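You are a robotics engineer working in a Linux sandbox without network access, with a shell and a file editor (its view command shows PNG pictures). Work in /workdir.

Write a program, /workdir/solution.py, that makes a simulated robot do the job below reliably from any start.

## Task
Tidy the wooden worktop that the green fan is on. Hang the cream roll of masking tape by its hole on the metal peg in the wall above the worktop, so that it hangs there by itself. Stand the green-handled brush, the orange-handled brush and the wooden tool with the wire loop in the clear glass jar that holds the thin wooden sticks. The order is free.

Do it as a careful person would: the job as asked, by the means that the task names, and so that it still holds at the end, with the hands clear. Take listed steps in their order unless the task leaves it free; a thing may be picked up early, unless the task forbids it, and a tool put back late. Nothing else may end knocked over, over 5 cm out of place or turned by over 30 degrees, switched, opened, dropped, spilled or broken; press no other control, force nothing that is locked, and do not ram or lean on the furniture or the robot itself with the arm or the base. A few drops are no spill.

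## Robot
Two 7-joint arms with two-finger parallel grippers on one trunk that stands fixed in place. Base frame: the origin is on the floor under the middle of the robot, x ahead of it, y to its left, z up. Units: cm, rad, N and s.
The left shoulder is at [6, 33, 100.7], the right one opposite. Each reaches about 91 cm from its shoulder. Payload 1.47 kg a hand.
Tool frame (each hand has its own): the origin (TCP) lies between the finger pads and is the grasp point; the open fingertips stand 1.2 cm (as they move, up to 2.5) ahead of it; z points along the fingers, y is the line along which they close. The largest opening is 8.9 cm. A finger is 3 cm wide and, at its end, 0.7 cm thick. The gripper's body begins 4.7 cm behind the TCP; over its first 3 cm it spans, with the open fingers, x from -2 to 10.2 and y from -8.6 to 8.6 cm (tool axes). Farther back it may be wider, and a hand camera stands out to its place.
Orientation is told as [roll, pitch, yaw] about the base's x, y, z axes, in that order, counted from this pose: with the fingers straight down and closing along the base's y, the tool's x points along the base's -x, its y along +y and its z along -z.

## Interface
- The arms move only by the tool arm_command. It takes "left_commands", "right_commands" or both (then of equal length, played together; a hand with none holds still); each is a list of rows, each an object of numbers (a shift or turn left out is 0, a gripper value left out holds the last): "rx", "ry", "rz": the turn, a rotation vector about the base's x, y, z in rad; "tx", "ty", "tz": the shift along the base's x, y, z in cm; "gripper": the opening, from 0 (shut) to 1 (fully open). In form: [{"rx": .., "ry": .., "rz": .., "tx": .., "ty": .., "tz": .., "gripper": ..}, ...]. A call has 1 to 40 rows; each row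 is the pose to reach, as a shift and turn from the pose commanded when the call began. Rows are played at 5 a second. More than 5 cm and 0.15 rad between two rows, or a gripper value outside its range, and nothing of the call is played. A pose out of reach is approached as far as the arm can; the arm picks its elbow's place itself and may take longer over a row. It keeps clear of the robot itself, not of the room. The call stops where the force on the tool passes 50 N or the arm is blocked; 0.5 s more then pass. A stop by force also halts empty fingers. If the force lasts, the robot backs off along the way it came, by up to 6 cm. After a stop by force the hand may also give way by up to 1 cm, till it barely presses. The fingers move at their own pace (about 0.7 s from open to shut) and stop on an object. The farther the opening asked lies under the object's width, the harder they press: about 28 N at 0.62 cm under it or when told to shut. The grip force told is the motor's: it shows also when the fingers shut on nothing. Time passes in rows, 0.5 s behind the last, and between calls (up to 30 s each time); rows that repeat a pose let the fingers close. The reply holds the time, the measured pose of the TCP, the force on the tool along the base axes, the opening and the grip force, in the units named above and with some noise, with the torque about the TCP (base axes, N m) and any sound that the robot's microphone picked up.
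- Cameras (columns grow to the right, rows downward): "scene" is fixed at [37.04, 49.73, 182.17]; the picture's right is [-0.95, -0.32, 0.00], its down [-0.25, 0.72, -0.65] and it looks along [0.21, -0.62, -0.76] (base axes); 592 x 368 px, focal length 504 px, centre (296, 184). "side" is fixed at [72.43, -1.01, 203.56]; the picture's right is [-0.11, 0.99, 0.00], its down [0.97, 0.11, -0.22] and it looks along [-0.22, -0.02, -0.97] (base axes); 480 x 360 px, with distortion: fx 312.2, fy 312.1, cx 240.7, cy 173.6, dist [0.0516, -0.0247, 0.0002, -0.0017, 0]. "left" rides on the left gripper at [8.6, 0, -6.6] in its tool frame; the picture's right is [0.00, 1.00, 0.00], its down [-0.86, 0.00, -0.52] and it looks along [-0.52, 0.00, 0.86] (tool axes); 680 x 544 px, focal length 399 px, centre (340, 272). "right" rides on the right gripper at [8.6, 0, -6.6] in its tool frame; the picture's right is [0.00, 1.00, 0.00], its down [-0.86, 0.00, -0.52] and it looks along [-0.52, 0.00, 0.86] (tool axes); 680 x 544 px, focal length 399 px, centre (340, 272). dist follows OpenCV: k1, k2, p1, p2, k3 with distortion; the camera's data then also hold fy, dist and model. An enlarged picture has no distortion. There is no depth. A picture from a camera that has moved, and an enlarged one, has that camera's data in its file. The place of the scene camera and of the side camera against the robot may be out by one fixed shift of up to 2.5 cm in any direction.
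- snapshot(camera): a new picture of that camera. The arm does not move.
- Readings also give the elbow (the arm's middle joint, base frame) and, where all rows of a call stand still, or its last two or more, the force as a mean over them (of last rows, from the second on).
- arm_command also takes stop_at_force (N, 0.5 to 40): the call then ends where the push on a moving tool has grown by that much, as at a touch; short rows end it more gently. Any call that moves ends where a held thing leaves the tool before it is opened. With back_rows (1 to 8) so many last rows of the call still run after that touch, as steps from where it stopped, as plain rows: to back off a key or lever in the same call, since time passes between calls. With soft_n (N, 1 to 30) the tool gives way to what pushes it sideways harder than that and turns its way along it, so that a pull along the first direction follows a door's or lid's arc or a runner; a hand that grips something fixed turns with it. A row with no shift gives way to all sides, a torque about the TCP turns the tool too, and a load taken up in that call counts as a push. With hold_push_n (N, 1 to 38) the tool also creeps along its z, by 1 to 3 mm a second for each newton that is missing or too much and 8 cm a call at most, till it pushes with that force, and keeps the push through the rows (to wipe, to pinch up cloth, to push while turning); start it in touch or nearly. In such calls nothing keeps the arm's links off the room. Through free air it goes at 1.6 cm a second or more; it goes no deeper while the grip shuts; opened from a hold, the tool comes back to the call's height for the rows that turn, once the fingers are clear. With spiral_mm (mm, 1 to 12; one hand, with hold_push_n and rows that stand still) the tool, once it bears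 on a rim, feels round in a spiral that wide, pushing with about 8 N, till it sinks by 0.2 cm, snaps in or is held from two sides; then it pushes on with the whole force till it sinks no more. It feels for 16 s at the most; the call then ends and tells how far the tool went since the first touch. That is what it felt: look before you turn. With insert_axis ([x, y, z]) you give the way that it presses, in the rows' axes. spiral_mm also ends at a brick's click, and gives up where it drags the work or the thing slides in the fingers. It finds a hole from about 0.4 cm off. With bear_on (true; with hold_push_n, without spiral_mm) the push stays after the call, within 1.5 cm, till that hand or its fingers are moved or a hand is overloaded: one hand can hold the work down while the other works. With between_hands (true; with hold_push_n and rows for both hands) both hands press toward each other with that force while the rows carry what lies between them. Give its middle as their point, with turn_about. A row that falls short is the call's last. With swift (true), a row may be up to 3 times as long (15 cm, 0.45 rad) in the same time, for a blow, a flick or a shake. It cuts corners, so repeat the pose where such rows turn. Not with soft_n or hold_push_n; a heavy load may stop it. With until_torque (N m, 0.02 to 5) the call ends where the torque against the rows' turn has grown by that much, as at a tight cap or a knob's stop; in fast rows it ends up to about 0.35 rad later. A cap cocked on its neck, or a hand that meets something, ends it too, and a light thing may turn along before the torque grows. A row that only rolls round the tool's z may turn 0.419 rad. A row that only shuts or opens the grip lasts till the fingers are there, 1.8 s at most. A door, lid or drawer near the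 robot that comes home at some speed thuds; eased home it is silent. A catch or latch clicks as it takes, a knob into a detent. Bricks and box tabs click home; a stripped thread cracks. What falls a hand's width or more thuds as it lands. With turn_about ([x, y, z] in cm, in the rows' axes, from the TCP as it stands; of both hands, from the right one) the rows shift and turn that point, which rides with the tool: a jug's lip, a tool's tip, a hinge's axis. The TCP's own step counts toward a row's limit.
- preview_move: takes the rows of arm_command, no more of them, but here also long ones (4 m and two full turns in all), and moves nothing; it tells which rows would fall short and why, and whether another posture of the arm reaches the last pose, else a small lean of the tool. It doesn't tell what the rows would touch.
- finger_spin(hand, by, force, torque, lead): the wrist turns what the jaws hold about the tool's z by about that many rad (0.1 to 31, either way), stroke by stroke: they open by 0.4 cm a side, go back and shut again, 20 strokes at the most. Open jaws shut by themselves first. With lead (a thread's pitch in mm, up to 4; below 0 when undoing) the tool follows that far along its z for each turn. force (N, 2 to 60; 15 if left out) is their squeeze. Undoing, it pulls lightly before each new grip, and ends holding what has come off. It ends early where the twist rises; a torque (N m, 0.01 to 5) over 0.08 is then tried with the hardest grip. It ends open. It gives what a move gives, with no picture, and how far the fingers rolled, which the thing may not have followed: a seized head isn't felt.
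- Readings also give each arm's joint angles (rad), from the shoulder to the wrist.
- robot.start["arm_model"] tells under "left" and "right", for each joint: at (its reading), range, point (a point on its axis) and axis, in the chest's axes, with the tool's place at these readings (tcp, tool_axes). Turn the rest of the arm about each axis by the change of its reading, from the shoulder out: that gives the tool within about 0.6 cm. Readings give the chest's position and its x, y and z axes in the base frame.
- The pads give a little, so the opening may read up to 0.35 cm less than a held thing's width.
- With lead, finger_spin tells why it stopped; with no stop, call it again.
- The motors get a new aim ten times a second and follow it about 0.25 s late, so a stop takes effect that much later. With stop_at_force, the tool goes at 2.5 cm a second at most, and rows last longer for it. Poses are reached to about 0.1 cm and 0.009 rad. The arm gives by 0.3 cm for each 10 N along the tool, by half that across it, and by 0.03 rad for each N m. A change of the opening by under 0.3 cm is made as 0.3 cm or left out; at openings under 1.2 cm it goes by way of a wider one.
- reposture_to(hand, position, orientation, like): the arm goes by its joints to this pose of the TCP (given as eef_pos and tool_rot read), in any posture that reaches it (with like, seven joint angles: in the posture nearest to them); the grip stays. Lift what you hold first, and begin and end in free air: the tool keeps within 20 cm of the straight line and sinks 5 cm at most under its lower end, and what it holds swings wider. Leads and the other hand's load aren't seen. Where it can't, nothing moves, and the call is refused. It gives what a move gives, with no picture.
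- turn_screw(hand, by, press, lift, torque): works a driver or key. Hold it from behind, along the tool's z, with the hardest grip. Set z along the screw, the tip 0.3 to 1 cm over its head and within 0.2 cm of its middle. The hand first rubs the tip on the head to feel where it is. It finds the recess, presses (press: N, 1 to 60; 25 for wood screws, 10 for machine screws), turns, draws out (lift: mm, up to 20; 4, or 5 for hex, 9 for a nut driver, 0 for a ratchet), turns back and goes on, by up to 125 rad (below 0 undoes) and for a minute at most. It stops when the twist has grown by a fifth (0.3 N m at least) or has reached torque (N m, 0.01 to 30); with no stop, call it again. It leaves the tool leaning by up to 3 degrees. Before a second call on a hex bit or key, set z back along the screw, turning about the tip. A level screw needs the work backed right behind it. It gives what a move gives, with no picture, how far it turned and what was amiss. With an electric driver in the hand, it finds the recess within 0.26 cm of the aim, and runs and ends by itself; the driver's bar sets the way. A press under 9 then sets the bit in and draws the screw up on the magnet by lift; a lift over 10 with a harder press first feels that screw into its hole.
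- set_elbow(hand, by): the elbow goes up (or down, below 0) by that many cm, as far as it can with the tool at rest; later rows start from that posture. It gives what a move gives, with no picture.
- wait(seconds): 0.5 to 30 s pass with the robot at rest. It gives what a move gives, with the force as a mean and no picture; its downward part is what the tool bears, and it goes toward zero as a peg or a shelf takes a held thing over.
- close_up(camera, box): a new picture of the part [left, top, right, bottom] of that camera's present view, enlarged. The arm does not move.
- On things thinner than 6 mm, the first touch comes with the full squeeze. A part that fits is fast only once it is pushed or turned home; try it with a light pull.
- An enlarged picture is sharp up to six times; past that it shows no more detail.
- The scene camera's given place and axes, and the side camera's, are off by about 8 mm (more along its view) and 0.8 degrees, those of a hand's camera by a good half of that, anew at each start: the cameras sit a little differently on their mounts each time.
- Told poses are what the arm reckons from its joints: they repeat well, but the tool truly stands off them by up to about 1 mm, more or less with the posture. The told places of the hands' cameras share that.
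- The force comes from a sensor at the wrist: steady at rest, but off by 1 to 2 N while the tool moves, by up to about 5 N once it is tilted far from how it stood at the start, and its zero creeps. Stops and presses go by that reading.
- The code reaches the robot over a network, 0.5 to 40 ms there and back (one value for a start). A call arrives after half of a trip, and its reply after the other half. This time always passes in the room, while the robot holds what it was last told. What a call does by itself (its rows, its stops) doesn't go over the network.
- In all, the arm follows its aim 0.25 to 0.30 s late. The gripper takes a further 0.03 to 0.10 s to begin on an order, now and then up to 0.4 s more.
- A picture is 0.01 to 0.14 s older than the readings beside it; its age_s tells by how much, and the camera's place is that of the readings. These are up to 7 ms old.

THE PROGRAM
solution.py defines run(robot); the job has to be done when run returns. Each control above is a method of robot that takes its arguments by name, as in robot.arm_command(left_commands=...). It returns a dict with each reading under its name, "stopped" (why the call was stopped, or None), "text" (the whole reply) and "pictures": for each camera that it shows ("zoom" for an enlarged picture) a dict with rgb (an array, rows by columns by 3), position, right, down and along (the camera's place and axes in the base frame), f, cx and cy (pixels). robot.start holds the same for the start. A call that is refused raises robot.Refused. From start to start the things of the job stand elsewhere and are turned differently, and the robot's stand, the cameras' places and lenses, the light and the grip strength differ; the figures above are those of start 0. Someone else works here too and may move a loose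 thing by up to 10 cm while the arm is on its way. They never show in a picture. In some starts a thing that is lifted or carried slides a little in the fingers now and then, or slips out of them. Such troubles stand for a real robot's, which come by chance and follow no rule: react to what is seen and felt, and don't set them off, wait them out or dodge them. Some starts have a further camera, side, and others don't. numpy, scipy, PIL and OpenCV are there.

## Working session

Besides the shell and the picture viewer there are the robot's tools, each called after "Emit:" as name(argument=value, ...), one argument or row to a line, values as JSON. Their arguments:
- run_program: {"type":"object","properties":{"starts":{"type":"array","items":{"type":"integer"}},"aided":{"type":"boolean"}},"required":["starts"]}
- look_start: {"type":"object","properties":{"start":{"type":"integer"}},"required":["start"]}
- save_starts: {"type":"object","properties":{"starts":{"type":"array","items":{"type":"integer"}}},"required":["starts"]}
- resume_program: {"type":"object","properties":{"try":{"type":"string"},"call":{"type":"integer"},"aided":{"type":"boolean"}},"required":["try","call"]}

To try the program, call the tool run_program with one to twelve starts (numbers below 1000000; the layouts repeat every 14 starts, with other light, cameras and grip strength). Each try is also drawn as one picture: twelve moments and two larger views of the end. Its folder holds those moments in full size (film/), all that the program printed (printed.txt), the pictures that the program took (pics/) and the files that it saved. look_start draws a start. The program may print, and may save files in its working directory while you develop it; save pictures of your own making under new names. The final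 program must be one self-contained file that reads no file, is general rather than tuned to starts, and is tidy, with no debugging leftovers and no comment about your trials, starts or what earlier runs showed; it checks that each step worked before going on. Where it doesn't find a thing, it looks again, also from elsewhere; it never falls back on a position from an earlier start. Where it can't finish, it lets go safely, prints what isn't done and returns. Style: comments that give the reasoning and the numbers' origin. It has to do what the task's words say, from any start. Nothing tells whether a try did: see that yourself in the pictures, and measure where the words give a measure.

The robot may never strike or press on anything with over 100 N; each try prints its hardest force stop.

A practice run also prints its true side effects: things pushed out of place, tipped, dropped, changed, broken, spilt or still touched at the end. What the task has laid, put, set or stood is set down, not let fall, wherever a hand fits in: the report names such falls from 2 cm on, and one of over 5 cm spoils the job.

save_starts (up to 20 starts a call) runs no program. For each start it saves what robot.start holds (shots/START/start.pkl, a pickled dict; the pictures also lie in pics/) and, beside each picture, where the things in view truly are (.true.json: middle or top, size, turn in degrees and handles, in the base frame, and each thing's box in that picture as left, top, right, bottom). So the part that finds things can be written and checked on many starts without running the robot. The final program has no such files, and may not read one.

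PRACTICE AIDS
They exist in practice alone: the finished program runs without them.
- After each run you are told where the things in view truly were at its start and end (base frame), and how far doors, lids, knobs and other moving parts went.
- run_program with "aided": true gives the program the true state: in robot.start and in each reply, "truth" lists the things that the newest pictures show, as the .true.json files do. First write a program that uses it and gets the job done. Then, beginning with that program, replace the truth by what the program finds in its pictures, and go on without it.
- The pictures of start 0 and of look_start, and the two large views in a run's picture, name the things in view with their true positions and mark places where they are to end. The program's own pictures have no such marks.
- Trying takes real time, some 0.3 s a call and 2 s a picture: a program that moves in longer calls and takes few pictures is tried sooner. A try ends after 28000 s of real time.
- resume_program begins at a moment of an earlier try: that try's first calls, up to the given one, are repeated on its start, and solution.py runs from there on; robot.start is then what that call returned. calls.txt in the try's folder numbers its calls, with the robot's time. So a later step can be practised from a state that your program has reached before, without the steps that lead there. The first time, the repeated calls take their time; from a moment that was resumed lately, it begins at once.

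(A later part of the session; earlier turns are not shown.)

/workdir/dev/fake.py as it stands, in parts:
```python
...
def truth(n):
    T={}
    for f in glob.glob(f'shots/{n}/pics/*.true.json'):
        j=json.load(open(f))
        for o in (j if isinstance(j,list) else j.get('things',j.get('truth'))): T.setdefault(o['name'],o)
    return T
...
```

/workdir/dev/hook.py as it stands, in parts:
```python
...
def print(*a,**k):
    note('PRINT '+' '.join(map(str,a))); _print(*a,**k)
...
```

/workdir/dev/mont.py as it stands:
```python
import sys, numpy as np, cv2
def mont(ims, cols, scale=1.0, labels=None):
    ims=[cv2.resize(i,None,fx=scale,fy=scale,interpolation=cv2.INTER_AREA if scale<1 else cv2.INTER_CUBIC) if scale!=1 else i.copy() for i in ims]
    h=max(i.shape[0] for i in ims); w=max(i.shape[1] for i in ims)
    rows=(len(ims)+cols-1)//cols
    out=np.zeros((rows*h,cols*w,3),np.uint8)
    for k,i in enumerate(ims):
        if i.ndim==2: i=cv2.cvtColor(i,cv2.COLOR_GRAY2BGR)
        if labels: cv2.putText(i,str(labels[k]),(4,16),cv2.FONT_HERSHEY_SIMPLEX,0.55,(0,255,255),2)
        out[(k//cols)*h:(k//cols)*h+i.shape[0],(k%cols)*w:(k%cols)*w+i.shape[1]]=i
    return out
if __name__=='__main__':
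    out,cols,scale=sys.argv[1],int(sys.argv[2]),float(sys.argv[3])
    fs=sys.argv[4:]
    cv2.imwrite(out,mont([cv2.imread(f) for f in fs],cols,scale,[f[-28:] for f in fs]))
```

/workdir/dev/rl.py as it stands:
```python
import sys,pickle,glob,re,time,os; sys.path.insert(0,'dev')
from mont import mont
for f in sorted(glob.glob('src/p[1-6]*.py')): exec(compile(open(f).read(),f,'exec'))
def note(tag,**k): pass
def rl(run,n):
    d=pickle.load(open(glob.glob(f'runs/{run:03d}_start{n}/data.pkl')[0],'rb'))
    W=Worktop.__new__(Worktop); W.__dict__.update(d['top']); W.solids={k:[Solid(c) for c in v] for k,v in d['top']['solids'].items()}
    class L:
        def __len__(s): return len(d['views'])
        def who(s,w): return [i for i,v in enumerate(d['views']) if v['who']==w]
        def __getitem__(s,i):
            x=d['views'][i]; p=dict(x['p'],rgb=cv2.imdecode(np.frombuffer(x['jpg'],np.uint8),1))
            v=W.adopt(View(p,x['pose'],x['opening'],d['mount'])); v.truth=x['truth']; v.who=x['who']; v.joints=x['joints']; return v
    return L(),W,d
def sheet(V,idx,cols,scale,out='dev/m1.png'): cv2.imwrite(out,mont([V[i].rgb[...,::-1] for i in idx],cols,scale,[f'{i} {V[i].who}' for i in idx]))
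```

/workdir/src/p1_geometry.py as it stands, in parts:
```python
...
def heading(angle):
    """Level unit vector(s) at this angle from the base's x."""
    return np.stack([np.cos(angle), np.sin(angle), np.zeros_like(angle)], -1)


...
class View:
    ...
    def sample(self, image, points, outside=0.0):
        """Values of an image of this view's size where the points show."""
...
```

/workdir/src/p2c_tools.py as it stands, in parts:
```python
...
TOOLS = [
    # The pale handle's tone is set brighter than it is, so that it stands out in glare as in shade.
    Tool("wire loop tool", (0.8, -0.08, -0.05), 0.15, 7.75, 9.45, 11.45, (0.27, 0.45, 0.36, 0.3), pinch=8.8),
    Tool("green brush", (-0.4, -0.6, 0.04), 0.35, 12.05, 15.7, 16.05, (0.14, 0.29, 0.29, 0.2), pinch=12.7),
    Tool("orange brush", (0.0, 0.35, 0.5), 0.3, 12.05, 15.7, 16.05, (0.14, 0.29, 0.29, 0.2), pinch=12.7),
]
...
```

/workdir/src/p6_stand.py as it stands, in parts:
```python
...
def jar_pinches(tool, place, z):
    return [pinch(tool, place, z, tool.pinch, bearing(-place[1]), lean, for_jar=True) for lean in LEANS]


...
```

```bash
cd /workdir && cat > dev/ds.py <<'E'
exec(open('dev/rl.py').read())
def nominal(tool,k):
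    place=(np.array([0,0,max(tool.radii)]),heading(0.0)); g=jar_pinches(tool,place,0.0)[k]; p,T=g.pose
    return (place[0]-p)@T, place[1]@T
def pairs(run,starts):
    out=[]
    for n in starts:
        V,W,d=rl(run,n); idx=V.who('tool_in_hand')
        gr=[(int(m[1]),m[2],float(m[3])) for l in open(f'runs/{run:03d}_start{n}/log.txt') if (m:=re.search(r' v(\d+) grasp: tool=(\w+).*ang=\[.*?,(.*?),',l))]
        for a,b in zip(idx[::2],idx[1::2]):
            g=[x for x in gr if x[0]<a][-1]; tool=[t for t in TOOLS if t.name.startswith(g[1])][0]; key={'wire':'loop'}.get(g[1],g[1])
            vb=V[b]; c=(np.array(vb.truth[key]['centre'])-vb.tool_pose[0])@vb.tool_pose[1]
            out.append(dict(id=f'{n}/{b}',tool=tool,views=[V[a],vb],nom=nominal(tool,0 if g[2]>50 else 1),c=c))
    return out
E
cat > dev/t1.py <<'E'
exec(open('dev/ds.py').read())
D=pairs(12,(43,45,35,38,33,37)); print(len(D))
cols=[]
for x in D:
    t=x['tool']; along=np.arange(-4,7,0.04); aside=np.arange(-0.8,0.8,0.04); p,T=x['views'][1].tool_pose
    P=p+(x['nom'][0]+along[:,None,None]*x['nom'][1]+aside[None,:,None]*np.array([0,1,0]))@T.T
    v=x['views'][1]; a,b=[v.sample(w.rgb,P) for w in x['views']]
    ch=v.sample(np.linalg.norm(cv2.GaussianBlur(x['views'][0].tone-v.tone,(0,0),1.0),axis=-1),P)
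    im=np.hstack([b[...,::-1],np.repeat(np.clip(ch*255/0.3,0,255)[...,None],3,2),np.zeros((len(along),4,3))]).astype(np.uint8)
    cv2.putText(im,x['id'],(0,12),0,0.45,(0,255,255),1); cols.append(im)
k=18; cols+= [cols[0]*0]*(-len(cols)%k)
cv2.imwrite('dev/m1.png',np.vstack([np.hstack(cols[i:i+k]) for i in range(0,len(cols),k)]))
E
python dev/t1.py
```

```text
57
```

View /workdir/dev/m1.png

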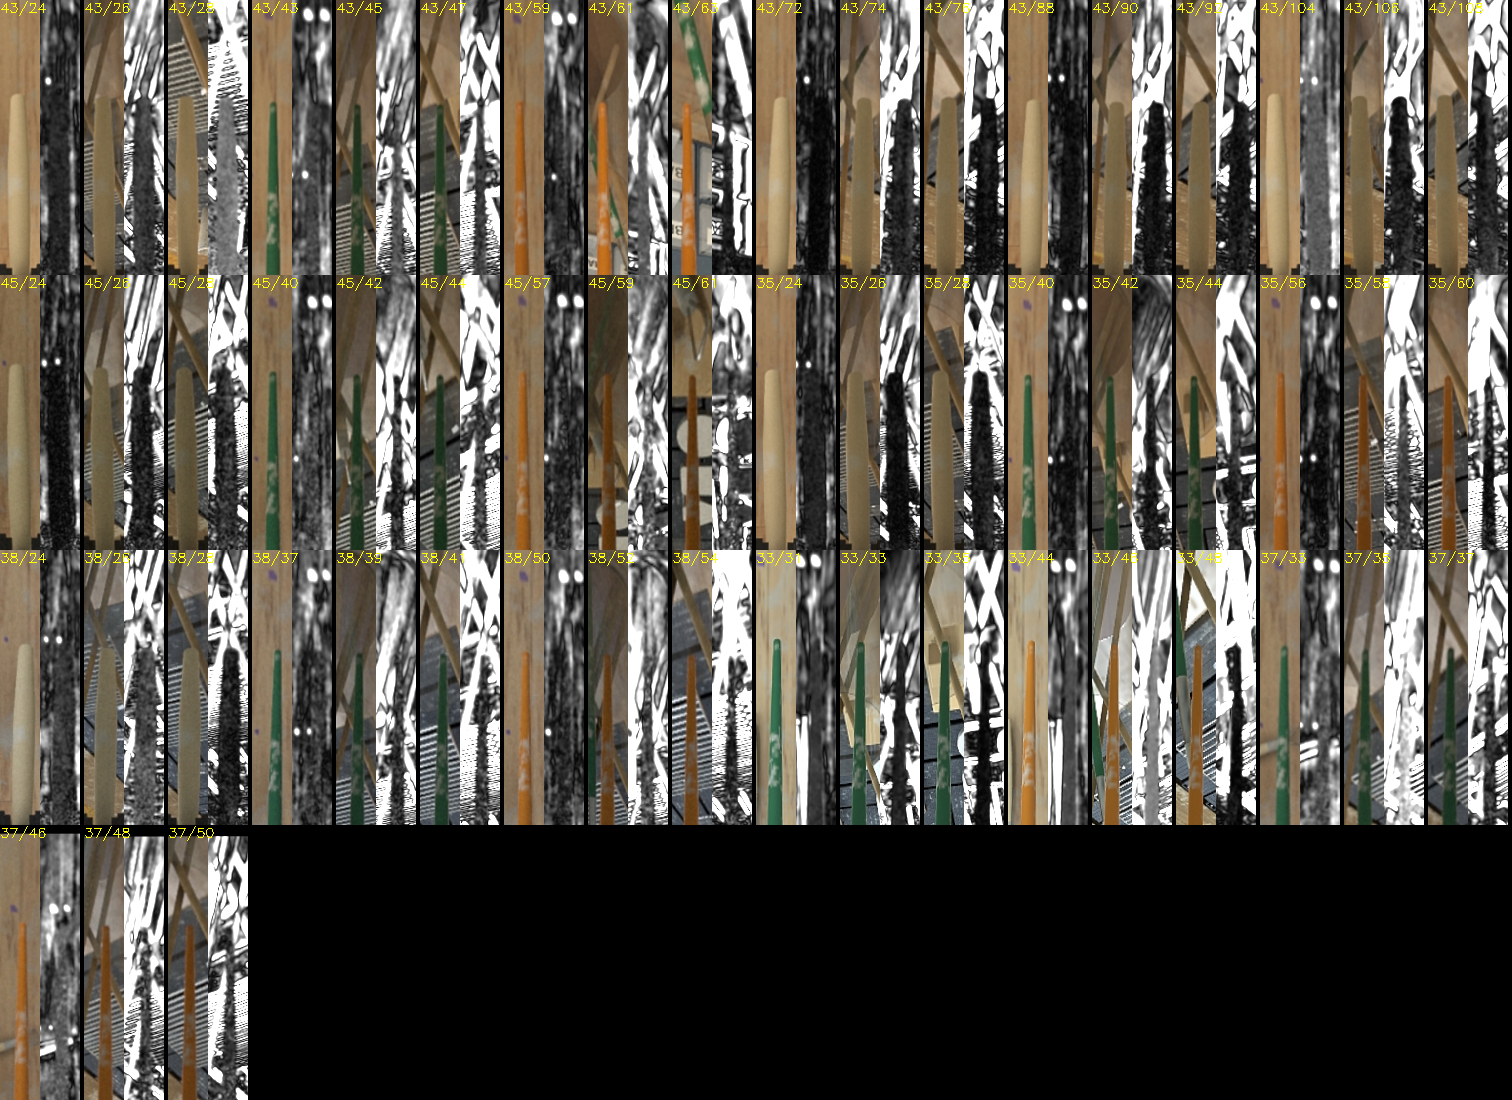

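```bash
cd /workdir && wc -l src/*.py dev/hook.py && cat src/p1_geometry.py src/p2a_calib.py
```

```text
  147 src/p1_geometry.py
   63 src/p2a_calib.py
  139 src/p2b_worktop.py
  150 src/p2c_tools.py
   75 src/p2d_round.py
  229 src/p3_hand.py
  195 src/p4_scene.py
  140 src/p5_roll.py
  225 src/p6_stand.py
   63 src/p7_run.py
   56 dev/hook.py
 1482 total
import collections
import contextlib
import functools
import itertools

import cv2
import numpy as np
from scipy import ndimage
from scipy.optimize import least_squares, minimize
from scipy.spatial import ConvexHull
from scipy.spatial.transform import Rotation

# ---------------------------------------------------------------------------
# Geometry. Lengths are in cm; a pose is (position, 3x3 matrix of the tool's axes).
# ---------------------------------------------------------------------------

UP = np.array([0.0, 0.0, 1.0])
FINGERS_DOWN = np.diag([-1.0, 1.0, -1.0])    # the tool's axes at roll = pitch = yaw = 0
FULL_OPENING = 8.9
CAMERA_AT = np.array([8.6, 0.0, -6.6])       # the hand camera in the tool frame
CAMERA_AXES = np.array([[0.0, -0.855, -0.518], [1.0, 0.0, 0.0], [0.0, -0.518, 0.855]])


def unit(v):
    return np.asarray(v, float) / np.linalg.norm(v)


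def heading(angle):
    """Level unit vector(s) at this angle from the base's x."""
    return np.stack([np.cos(angle), np.sin(angle), np.zeros_like(angle)], -1)


def bearing(v):
    return np.arctan2(v[1], v[0])


def wrap(angle):
    return (angle + np.pi) % (2 * np.pi) - np.pi


def turn(vector):
    return Rotation.from_rotvec(vector).as_matrix()


def turn_between(a, b):
    """Rotation vector, in base axes, that takes the axes a to the axes b."""
    return Rotation.from_matrix(b @ a.T).as_rotvec()


def axes(z, x):
    """Right-handed axes with this z, and x as near to the given one as can be."""
    z = unit(z)
    x = unit(x - z * np.dot(x, z))
    return np.column_stack([x, np.cross(z, x), z])


def camera_pose(eye, target, side):
    """Tool pose that aims the hand camera from eye at target, the camera on that side of the hand."""
    along = unit(target - eye)
    down = -axes(along, side)[:, 0]
    tool = Rotation.from_matrix(np.column_stack([np.cross(down, along), down, along]) @ CAMERA_AXES.T).as_matrix()
    return eye - tool @ CAMERA_AT, tool


def fingertip(opening):
    """How far the fingertips stand ahead of the TCP. They swing on 5.5 cm links, which gives the
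    stated 1.2 cm when fully open and 2.55 cm when nearly shut."""
    return np.sqrt(5.5 ** 2 - (opening / 2 - 0.82) ** 2) - 2.94


def finger_parts(opening):
    """Corners of the convex parts of both fingers, in the tool frame (measured in side views)."""
    half, tip = opening / 2, fingertip(opening)
    swing = np.arcsin((half - 0.82) / 5.5) + 0.48
    elbow = (3.5 + 5.3 * np.sin(swing), -9.1 + 5.3 * np.cos(swing))
    outlines = [  # half width along x, outline in y and z
        (1.5, [(half, tip), (half + 0.7, tip), (half + 0.7, tip - 4.1), (half, tip - 4.1)]),              # pad
        (0.9, [(half, tip - 0.6), (half + 1.4, tip - 0.6), (half + 1.4, tip - 4.1), (half, tip - 4.1)]),  # rib
        (1.5, [(half + 0.1, tip - 3.9), (half + 1.9, tip - 3.9), (2.7, -7.6), (1.3, -7.6)]),              # inner link
        (0.7, [(half + 1.9, tip - 4.2), elbow, (5.0, -7.6), (half + 0.5, tip - 5.2)]),                    # outer link
    ]
    return [np.array([(x, side * y, z) for x in (-width, width) for y, z in outline])
            for side in (-1, 1) for width, outline in outlines]


class View:
    """One picture of the hand camera, and the geometry to go between pixels and the base frame."""

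    def __init__(self, picture, tool_pose, opening, mount):
        self.rgb = np.ascontiguousarray(picture["rgb"])
        self.f, self.centre = picture["f"], np.array([picture["cx"], picture["cy"]]) - 0.5
        self.told_eye = np.array(picture["position"], float)
        self.told_axes = np.column_stack([picture["right"], picture["down"], picture["along"]])
        self.tool_pose, self.opening = tool_pose, opening
        self.set_mount(mount)

    def set_mount(self, mount):
        """mount: how the camera truly sits against its told place (turn and shift, camera axes)."""
        self.axes = self.told_axes @ turn(mount[:3])
        self.eye = self.told_eye + self.told_axes @ mount[3:]

    def project(self, points):
        seen = (np.asarray(points) - self.eye) @ self.axes
        return self.centre + self.f * seen[..., :2] / np.maximum(seen[..., 2:], 1e-3)

    def rays(self, pixels):
        flat = (np.asarray(pixels, float) - self.centre) / self.f
        rays = np.concatenate([flat, np.ones_like(flat[..., :1])], -1) @ self.axes.T
        return rays / np.linalg.norm(rays, axis=-1, keepdims=True)

    def on_level(self, pixels, z):
        rays = self.rays(pixels)
        return self.eye + rays * (z - self.eye[2]) / np.minimum(rays[..., 2:], -1e-3)

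    def sample(self, image, points, outside=0.0):
        """Values of an image of this view's size where the points show."""
        pixels = self.project(points).astype(np.float32)
        count = pixels[..., 0].size
        # remap takes at most 32767 rows and columns, so the points are laid out 1024 to a row.
        sheet = np.resize(pixels, (-(-count // 1024), 1024, 2))
        values = cv2.remap(np.asarray(image, np.float32), sheet, None, cv2.INTER_LINEAR, borderValue=(outside,) * 4)
        return values.reshape((-1,) + image.shape[2:])[:count].reshape(pixels.shape[:-1] + image.shape[2:])

    def unhidden(self, margin=5):
        """1 where the fingers do not hide the room, with a margin in pixels."""
        position, tool = self.tool_pose
        mask = np.ones(self.rgb.shape[:2], np.uint8)
        for part in finger_parts(self.opening):
            cv2.fillConvexPoly(mask, cv2.convexHull(self.project(position + part @ tool.T).astype(np.int32)), 0)
        return cv2.erode(mask, np.ones((2 * margin + 1,) * 2, np.uint8))


def grid(centre, reach, step, z):
    """Level square of points round a centre: rows run along y, columns along x."""
    steps = np.arange(-round(reach / step), round(reach / step) + 1) * step
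    x, y = np.meshgrid(centre[0] + steps, centre[1] + steps)
    return np.stack([x, y, np.full_like(x, z)], -1)


def meet(eye_a, rays_a, eye_b, rays_b):
    """Where pairs of rays pass closest, and by how much they miss each other there."""
    cos = np.sum(rays_a * rays_b, -1, keepdims=True)
    along_a, along_b = (rays_a @ (eye_b - eye_a))[..., None], (rays_b @ (eye_b - eye_a))[..., None]
    spread = np.maximum(1 - cos ** 2, 1e-9)
    a = eye_a + rays_a * (along_a - cos * along_b) / spread
    b = eye_b + rays_b * (cos * along_a - along_b) / spread
    return (a + b) / 2, np.linalg.norm(a - b, axis=-1)


# ---------------------------------------------------------------------------
# The worktop's level and the camera's true mount, from the wood's own grain and stains.
# ---------------------------------------------------------------------------

def features(gray, mask):
    points, descriptors = cv2.SIFT_create(3000, contrastThreshold=0.01).detectAndCompute(gray, mask)
    return np.array([p.pt for p in points]).reshape(-1, 2), descriptors


def matches(a, b):
    """Pixels of the features that two pictures clearly share (Lowe's ratio test)."""
    if min(len(a[0]), len(b[0])) < 2:
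        return np.zeros((0, 2)), np.zeros((0, 2))
    pairs = [m for m, runner_up in cv2.BFMatcher().knnMatch(a[1], b[1], k=2) if m.distance < 0.8 * runner_up.distance]
    return a[0][[m.queryIdx for m in pairs]], b[0][[m.trainIdx for m in pairs]]


def rough_top(first, second):
    """Middle of the level surface that fills most of two views taken a short step apart, or None."""
    pixels = matches(*(features(cv2.cvtColor(v.rgb, cv2.COLOR_RGB2GRAY), v.unhidden(40)) for v in (first, second)))
    points, miss = meet(first.eye, first.rays(pixels[0]), second.eye, second.rays(pixels[1]))
    # Only what lies within the arms' reach counts: that leaves out the floor.
    points = points[(miss < 0.5) & (np.linalg.norm(points - first.eye, axis=1) < 95)]
    company = np.abs(points[:, 2, None] - points[:, 2]) < 1.0
    if len(points) == 0 or company.sum(1).max() < 40:
        return None
    level = points[company[company.sum(1).argmax()]]
    return np.append(np.percentile(level[:, :2], [3, 97], axis=0).mean(0), np.median(level[:, 2]))


def calibrate(views, middle):
    """The mount and the worktop's height at which all views put its marks in the same places.
    Returns them with those marks, or None if the views do not agree."""
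    ground, step = grid(middle, 40, 0.1, middle[2]), 0.1
    found = []
    for view in views:
        flat = view.sample(cv2.cvtColor(view.rgb, cv2.COLOR_RGB2GRAY), ground).astype(np.uint8)
        found.append(features(flat, (view.sample(view.unhidden(40), ground) > 0.99).astype(np.uint8)))
    links = []
    for i, j in itertools.combinations(range(len(views)), 2):
        a, b = (ground[0, 0] + np.pad(p * step, ((0, 0), (0, 1))) for p in matches(found[i], found[j]))
        near = np.linalg.norm(a - b, axis=1) < 4.0      # the stated errors shift a mark by less than this
        links.append((views[i], views[i].project(a[near]), views[j], views[j].project(b[near])))

    def places(guess):
        for view in views:
            view.set_mount(guess[:6])
        return (np.concatenate([a.on_level(pixels, guess[6]) for a, pixels, _, _ in links]),
                np.concatenate([b.on_level(pixels, guess[6]) for _, _, b, pixels in links]))

    def misfit(guess):
        return np.subtract(*places(guess))[:, :2].ravel()

    guess = np.append(np.zeros(6), middle[2])
    if misfit(guess).size < 200:
        return None
    for tolerance in (0.5, 0.15, 0.05):     # marks on things that stand up drop out as this shrinks
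        guess = least_squares(misfit, guess, loss="cauchy", f_scale=tolerance, x_scale=[0.02] * 3 + [1] * 4).x
    a, b = places(guess)
    marks = a[np.linalg.norm(a - b, axis=1) < 0.15]
    return (guess[:6], guess[6], marks) if len(marks) >= 100 else None
```

```bash
cd /workdir && cat src/p2b_worktop.py src/p2c_tools.py
```

```text
# ---------------------------------------------------------------------------
# The worktop and what stands on it. Sizes and colours were measured in the hand camera's pictures.
# ---------------------------------------------------------------------------

def cylinder(start, along, radius):
    angles = np.linspace(0, 2 * np.pi, 16, endpoint=False)
    ring = radius * heading(angles) @ axes(along, np.roll(along, 1)).T + start
    return np.concatenate([ring, ring + along])


def block(low, high):
    return np.array(list(itertools.product(*zip(low, high))), float)


# Things that must not be touched: their tone against the wood, the convex parts that show that
# tone, and further parts; all from the middle of the foot. They stand square to the worktop.
FIXTURES = {
    "fan": ((0.15, -0.40, -0.19),
            [cylinder((0, 0, 0), (0, 0, 1.8), 6.4), cylinder((-2.7, 0, 13.5), (5.1, 0, 0), 8.7)],
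            [cylinder((2, 0, 13.5), (4.5, 0, 0), 3.3), block((-4.8, -2, 0), (5.5, 2, 3.3)),
             block((-2, -2, 0), (5.5, 2, 11))]),
    "drawers": ((-0.45, -0.33, -0.37),
                [block((-6, -10.4, 0), (6, 10.4, 9.8))],
                [block((-6.5, -10.4, 0), (-6, 10.4, 9.8))]
                + [block((-8.1, y - 1.3, 0.8), (-6, y + 1.3, 7.0)) for y in (-6.8, 0, 6.8)]),
    "timer": ((-0.9, 1.1, -0.1),
              [cylinder((0, 0, 3.8), (0, 0, 1.7), 3.0)],
              [cylinder((0, 0, 0), (0, 0, 6.2), 3.3)]),
}


class Solid:
    """A convex obstacle."""

    def __init__(self, corners):
        self.corners, self.faces = corners, np.unique(ConvexHull(corners).equations.round(6), axis=0)

    def clearance(self, points):
        """Least distance to the points; near edges and corners it errs on the low side."""
        return (points @ self.faces[:, :3].T + self.faces[:, 3]).max(-1).min(-1)


def tones(rgb):
    """Log of green, of red/green and of green/blue: light and colour cast only add constants to these."""
    log = np.log(rgb.astype(np.float32) + 4)
    return np.stack([log[..., 1], log[..., 0] - log[..., 1], log[..., 1] - log[..., 2]], -1)


def outline(view, parts):
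    """1 where these convex parts show in the view."""
    mask = np.zeros(view.rgb.shape[:2], np.uint8)
    for corners in parts:
        if np.min((corners - view.eye) @ view.axes[:, 2]) > 0.5:
            pixels = np.clip(view.project(corners), -3e4, 3e4) * 16
            cv2.fillConvexPoly(mask, cv2.convexHull(pixels.round().astype(np.int32)), 1, shift=4)
    return mask


def best_near(score, guess, steps):
    """Values near the guess with the highest score, and that score. steps: a first stride for each."""
    guess, steps = np.asarray(guess, float), np.asarray(steps, float)
    simplex = np.vstack([np.zeros(len(guess)), np.eye(len(guess))])
    found = minimize(lambda u: -score(guess + u * steps), simplex[0], method="Nelder-Mead",
                     options={"initial_simplex": simplex, "xatol": 0.02, "fatol": np.inf})
    return guess + found.x * steps, -found.fun


def peak(values, points):
    return points[np.unravel_index(values.argmax(), values.shape)]


def flat_picture(views, ground):
    """Median tone of a level grid over the views that show it (0 where none does), and where any does."""
    valid = np.array([v.sample(v.clear, ground) > 0.99 for v in views])[..., None]
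    ranked = np.sort(np.where(valid, [v.sample(v.tone, ground) for v in views], np.inf), axis=0)
    count = valid.sum(0)
    pair = [np.take_along_axis(ranked, np.maximum(rank, 0)[None], 0)[0] for rank in ((count - 1) // 2, count // 2)]
    return np.where(count > 0, (pair[0] + pair[1]) / 2, 0).astype(np.float32), count[..., 0] > 0


class Worktop:
    """Height, edges and tone of the worktop, and the obstacles on it."""

    def __init__(self, views, z, marks):
        self.z, self.solids = z, {}
        self.wood = np.median(np.concatenate([v.sample(tones(v.rgb), marks)[v.sample(v.unhidden(), marks) > 0.99]
                                              for v in views]), axis=0)
        # The wood's marks give most of its extent; the edges proper come once the fixtures are known.
        self.low, self.high = np.percentile(marks[:, :2], [2, 98], axis=0) + [[-4], [4]]
        self.find_fixtures([self.adopt(v) for v in views])
        self.find_edges([self.adopt(v) for v in views])

    @property
    def middle(self):
        return np.append((self.low + self.high) / 2, self.z)

    def adopt(self, view):
        """Give a view its tones against the wood, and a mask of where no finger or fixture is in the way."""
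        hiding = [solid.corners for name in FIXTURES for solid in self.solids.get(name, [])]
        view.tone, view.clear = tones(view.rgb) - self.wood, view.unhidden() * (1 - outline(view, hiding))
        return view

    def holds(self, points, margin=0.0):
        """Which points lie over the worktop, at least margin from its edges."""
        flat = np.asarray(points)[..., :2]
        return np.all((flat > self.low + margin) & (flat < self.high - margin), axis=-1)

    def find_fixtures(self, views):
        for name, (tone, shown, further) in FIXTURES.items():
            offs = [v.tone - np.array(tone, np.float32) for v in views]
            tolerance = 0.07 + 0.2 * np.linalg.norm(tone[1:])
            masks = [(np.hypot(off[..., 1], off[..., 2]) < tolerance) & (np.abs(off[..., 0]) < 0.6) for off in offs]
            ground = grid(self.middle, 36, 0.5, self.z + np.mean(shown[0][:, 2]))
            votes = ndimage.gaussian_filter(np.mean([v.sample(m, ground) for v, m in zip(views, masks)], 0), 4)
            # Pixels of its tone speak for an outline that takes them in, all others a little against.
            gains = [((m - 0.3) * v.clear).astype(np.float32) for v, m in zip(views, masks)]

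            def cover(foot):
                parts = [part + np.append(foot, self.z) for part in shown]
                return sum(float(gain[outline(v, parts) > 0].sum()) for v, gain in zip(views, gains))

            foot, score = best_near(cover, peak(votes * self.holds(ground), ground)[:2], (2, 2))
            if score > 0:
                self.solids[name] = [Solid(part + np.append(foot, self.z)) for part in shown + further]

    def find_edges(self, views):
        """Each edge is the first line, going outward, along which the wood ends or the tone jumps."""
        ground = grid(self.middle, 45, 0.25, self.z)
        flat, inside = flat_picture(views, ground)[0], self.holds(ground, 5)
        for axis, (sheet, places) in enumerate([(flat[inside.any(1)], ground[0, 1:-1, 0]),
                                                (flat[:, inside.any(0)].swapaxes(0, 1), ground[1:-1, 0, 1])]):
            foreign = np.linalg.norm(sheet[:, 1:-1] * (0.2, 1, 1), axis=-1) > 0.22
            jumps = np.linalg.norm((sheet[:, 2:] - sheet[:, :-2]) * (0.5, 1, 1), axis=-1) > 0.12
            # The median keeps a brush that lies along a line from counting as the end of the wood.
            edges = places[(ndimage.median_filter(foreign.mean(0), 9) > 0.25) | (jumps.mean(0) > 0.6)]
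            self.low[axis] = np.max(edges[edges < self.low[axis] + 5], initial=self.low[axis] - 8)
            self.high[axis] = np.min(edges[edges > self.high[axis] - 5], initial=self.high[axis] + 15)


# ---------------------------------------------------------------------------
# The three tools. Places along a tool count from its foot, the end of the handle.
# ---------------------------------------------------------------------------

GREY = np.array([0.0, -0.22, -0.27])     # the tone of anything colourless against the wood
# A tool in plain view scores 0.6 to 0.9, half hidden about 0.35. The best place on cord or grain scores under 0.3.
TOOL_SEEN, TOOL_GLIMPSED = 0.45, 0.2


class Tool:
    """Shape and colour of a tool: a coloured handle, then a colourless head (ferrule, bristles)."""

    def __init__(self, name, tone, contrast, handle, head, length, radii, pinch):
        self.name, self.tone, self.contrast = name, np.array(tone), contrast
        self.handle, self.head, self.length = handle, head, length
        self.radii = radii      # at the foot, half way along the handle, at its end, at the head's end
        self.pinch = pinch      # where it is held for the jar: on the ferrule, so that most of it hangs below

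    def radius(self, along):
        return np.interp(along, (0, self.handle / 2, self.handle, self.head), self.radii)

    def unlikeness(self, tone):
        """How far each tone is from the handle's and from the head's. Brightness counts less, for shadows."""
        return np.stack([np.linalg.norm((tone - self.tone) * (0.4, 1, 1), axis=-1) / self.contrast,
                         np.linalg.norm((tone - GREY) * (0.1, 1, 1), axis=-1) / 0.2], -1).astype(np.float32)


TOOLS = [
    # The pale handle's tone is set brighter than it is, so that it stands out in glare as in shade.
    Tool("wire loop tool", (0.8, -0.08, -0.05), 0.15, 7.75, 9.45, 11.45, (0.27, 0.45, 0.36, 0.3), pinch=8.8),
    Tool("green brush", (-0.4, -0.6, 0.04), 0.35, 12.05, 15.7, 16.05, (0.14, 0.29, 0.29, 0.2), pinch=12.7),
    Tool("orange brush", (0.0, 0.35, 0.5), 0.3, 12.05, 15.7, 16.05, (0.14, 0.29, 0.29, 0.2), pinch=12.7),
]


class ToolMatch:
    """Scores a place of a tool in some views: the share of it that stands out in its own colours."""

    def __init__(self, tool, views):
        self.views, self.images = views, [np.dstack([tool.unlikeness(v.tone), v.clear]) for v in views]
        self.along = np.arange(-1.45, tool.head, 0.1)
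        radius = tool.radius(self.along)[:, None]
        self.across = np.hstack([radius * (-0.7, 0, 0.7), radius + (0.12, 0.3), -radius - (0.12, 0.3)])
        # The handle's colour just beyond its ends counts against a place: that pins it lengthwise.
        on_handle, on_head = (self.along > 0) & (self.along < tool.handle), self.along > tool.handle
        beyond = ~on_handle & (self.along < tool.handle + 1.5)
        self.weights = np.column_stack([on_handle - 0.7 * beyond, on_head]) / np.sum(self.along > 0)

    def __call__(self, foot, direction):
        axis = foot + self.along[:, None] * direction
        found, seen = 0, 0
        for view, image in zip(self.views, self.images):
            side = unit(np.cross(direction, view.eye - foot))
            values = view.sample(image, axis[:, None] + self.across[..., None] * side)
            flanks = np.minimum(values[:, 3:5, :2].mean(1), values[:, 5:, :2].mean(1))
            clear = values[..., 2:].min(1) > 0.99
            found = found + clear * np.tanh(1.5 * np.maximum(flanks - values[:, :3, :2].mean(1), -0.05))
            seen = seen + clear
        return float(np.sum(self.weights * found / np.maximum(seen, 1)))


def find_lying_tool(tool, views, top, centre, reach):
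    """Foot and direction of the tool where it lies on the worktop within reach of centre, or None."""
    step, height = 0.125, top.z + max(tool.radii)
    ground = grid(centre, reach, step, height)
    flat, seen = flat_picture(views, ground)
    layers = np.dstack([tool.unlikeness(flat), seen & top.holds(ground, -3)])
    size, flank = len(ground), round((max(tool.radii) + 0.3) / step)
    handle, head = round(tool.handle / step), round((tool.head - tool.handle) / step)
    candidates = []
    for angle in np.radians(np.arange(0, 360, 3)):
        # In a copy turned by this angle the tool runs along the rows, so running sums score every place.
        warp = cv2.getRotationMatrix2D((size // 2, size // 2), np.degrees(angle), 1)
        warp[:, 2] += size // 5
        turned = cv2.blur(cv2.warpAffine(layers, warp, (size + size // 5 * 2,) * 2), (4, 2))
        flanks = np.minimum(np.roll(turned, flank, 0), np.roll(turned, -flank, 0))
        sums = np.cumsum(np.clip(flanks - turned, 0, 0.7) * (turned[..., 2:] > 0.99), axis=1)
        scores = (sums[:, handle:-head, 0] - sums[:, :-handle - head, 0]
                  + sums[:, handle + head:, 1] - sums[:, handle:-head, 1])
        row, column = np.unravel_index(scores.argmax(), scores.shape)
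        foot = ground[0, 0, :2] + step * (cv2.invertAffineTransform(warp) @ (column, row, 1))
        candidates.append((np.append(foot, height), heading(angle)))
    match = ToolMatch(tool, views)
    foot, direction = max(candidates, key=lambda place: match(*place))
    # The handle alone matches either way round; the finer fit of both ways tells which end has the head.
    place, score = max((fit_lying_tool(match, foot, direction),
                        fit_lying_tool(match, foot + direction * tool.handle, -direction)), key=lambda fit: fit[1])
    top.last_score = score #DEV
    return place if score > TOOL_SEEN else None


def fit_lying_tool(match, foot, direction, lengthwise=True):
    side = np.cross(UP, direction)

    def placed(at_foot, further, along=0.0):     # sideways at the foot and 10 cm from it, and along the tool
        return foot + along * direction + at_foot * side, unit(10 * direction + (further - at_foot) * side)

    steps = (0.15, 0.15, 0.5) if lengthwise else (0.15, 0.15)
    shifts, score = best_near(lambda shifts: match(*placed(*shifts)), np.zeros(len(steps)), steps)
    return placed(*shifts), score


def held_tool(tool, views, gripped):
    """The held tool's foot and direction in the tool frame, or None if it does not show. From where it was
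    gripped it can slide and pivot between the pads. The camera lies in that plane and sees an upright bar,
    whose two ends tell both. The two views are a sidestep apart: only the background changes."""
    view, step = views[-1], 0.05
    along, (position, frame) = np.arange(-6, tool.head, step), view.tool_pose
    axis = gripped[0] + along[:, None] * gripped[1]

    def seen(image, aside):
        return view.sample(image, position + (axis + np.multiply.outer(aside, (0, 1, 0))) @ frame.T)

    tone = (views[0].tone + views[1].tone) / 2
    change = np.linalg.norm(cv2.GaussianBlur(views[0].tone - views[1].tone, (0, 0), 1.0), axis=-1)
    # The ferrule begins where the hue steps from the handle's to grey; brightness says nothing between the pads.
    hue = seen(tone[..., 1:], np.outer((-0.12, 0, 0.12), np.ones_like(along))).mean(0)
    coloured = np.linalg.norm(hue - GREY[1:], axis=-1) - np.linalg.norm(hue - tool.tone[1:], axis=-1)
    steps = np.correlate(coloured, np.repeat((1, -1), round(0.8 / step)), "same") * step
    end = np.argmax(np.where(np.abs(along - tool.handle + 1) < 2, steps, -np.inf))
    # From there outward, the handle runs as far as it stands out from both its flanks.
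    unlike, runs = tool.unlikeness(tone)[..., 0] + change / 0.15, []
    for skew in np.arange(-0.04, 0.041, 0.005):
        middle = skew * (tool.pinch - along)
        inside = seen(unlike, middle + np.outer((-0.6, 0, 0.6), tool.radius(along))).mean(0)
        flanks = seen(unlike, middle + np.outer((-1, 1), tool.radius(np.maximum(along, 3)) + 0.2)).min(0)
        gains = np.cumsum(np.tanh(1.5 * np.maximum(flanks - inside, 0))[end::-1] - 0.35) * step
        runs.append((gains.max(), end - gains.argmax(), middle))
    gain, start, middle = max(runs, key=lambda run: run[0])
    # The foot is one handle's length from the ferrule, on the line of sight to the bar's end. Seen at
    # about 45 degrees, the edge of the blunt end shows one radius further out than its middle.
    eye = (view.eye - position) @ frame
    sight = unit(axis[start] + tool.radii[0] * gripped[1] + (0, middle[start], 0) - eye)
    nearest = eye + sight * (sight @ (axis[end] - eye))
    beyond = tool.handle ** 2 - np.sum((axis[end] - nearest) ** 2)
    note("tool held", gain=gain / tool.handle, start=along[start], end=along[end] - tool.handle, skew=middle[start], step=steps[end]) #DEV
    if gain < 0.15 * tool.handle or beyond < 0:
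        return None
    foot = nearest + np.sqrt(beyond) * sight
    return foot, unit(axis[end] - foot)


def standing_score(tool, view, jar):
    """How well the tool shows standing in the jar in a view from the side, leaning any way."""
    match, side = ToolMatch(tool, [view]), unit(np.cross(UP, view.eye - jar))
    offsets = np.arange(-2.7, 2.8, 0.15)        # across the jar, at its floor and at its rim
    return max(match(jar + JAR_FLOOR * UP + low * side, unit((high - low) * side + (JAR_HEIGHT - JAR_FLOOR) * UP))
               for low, high in itertools.product(offsets, offsets))
```

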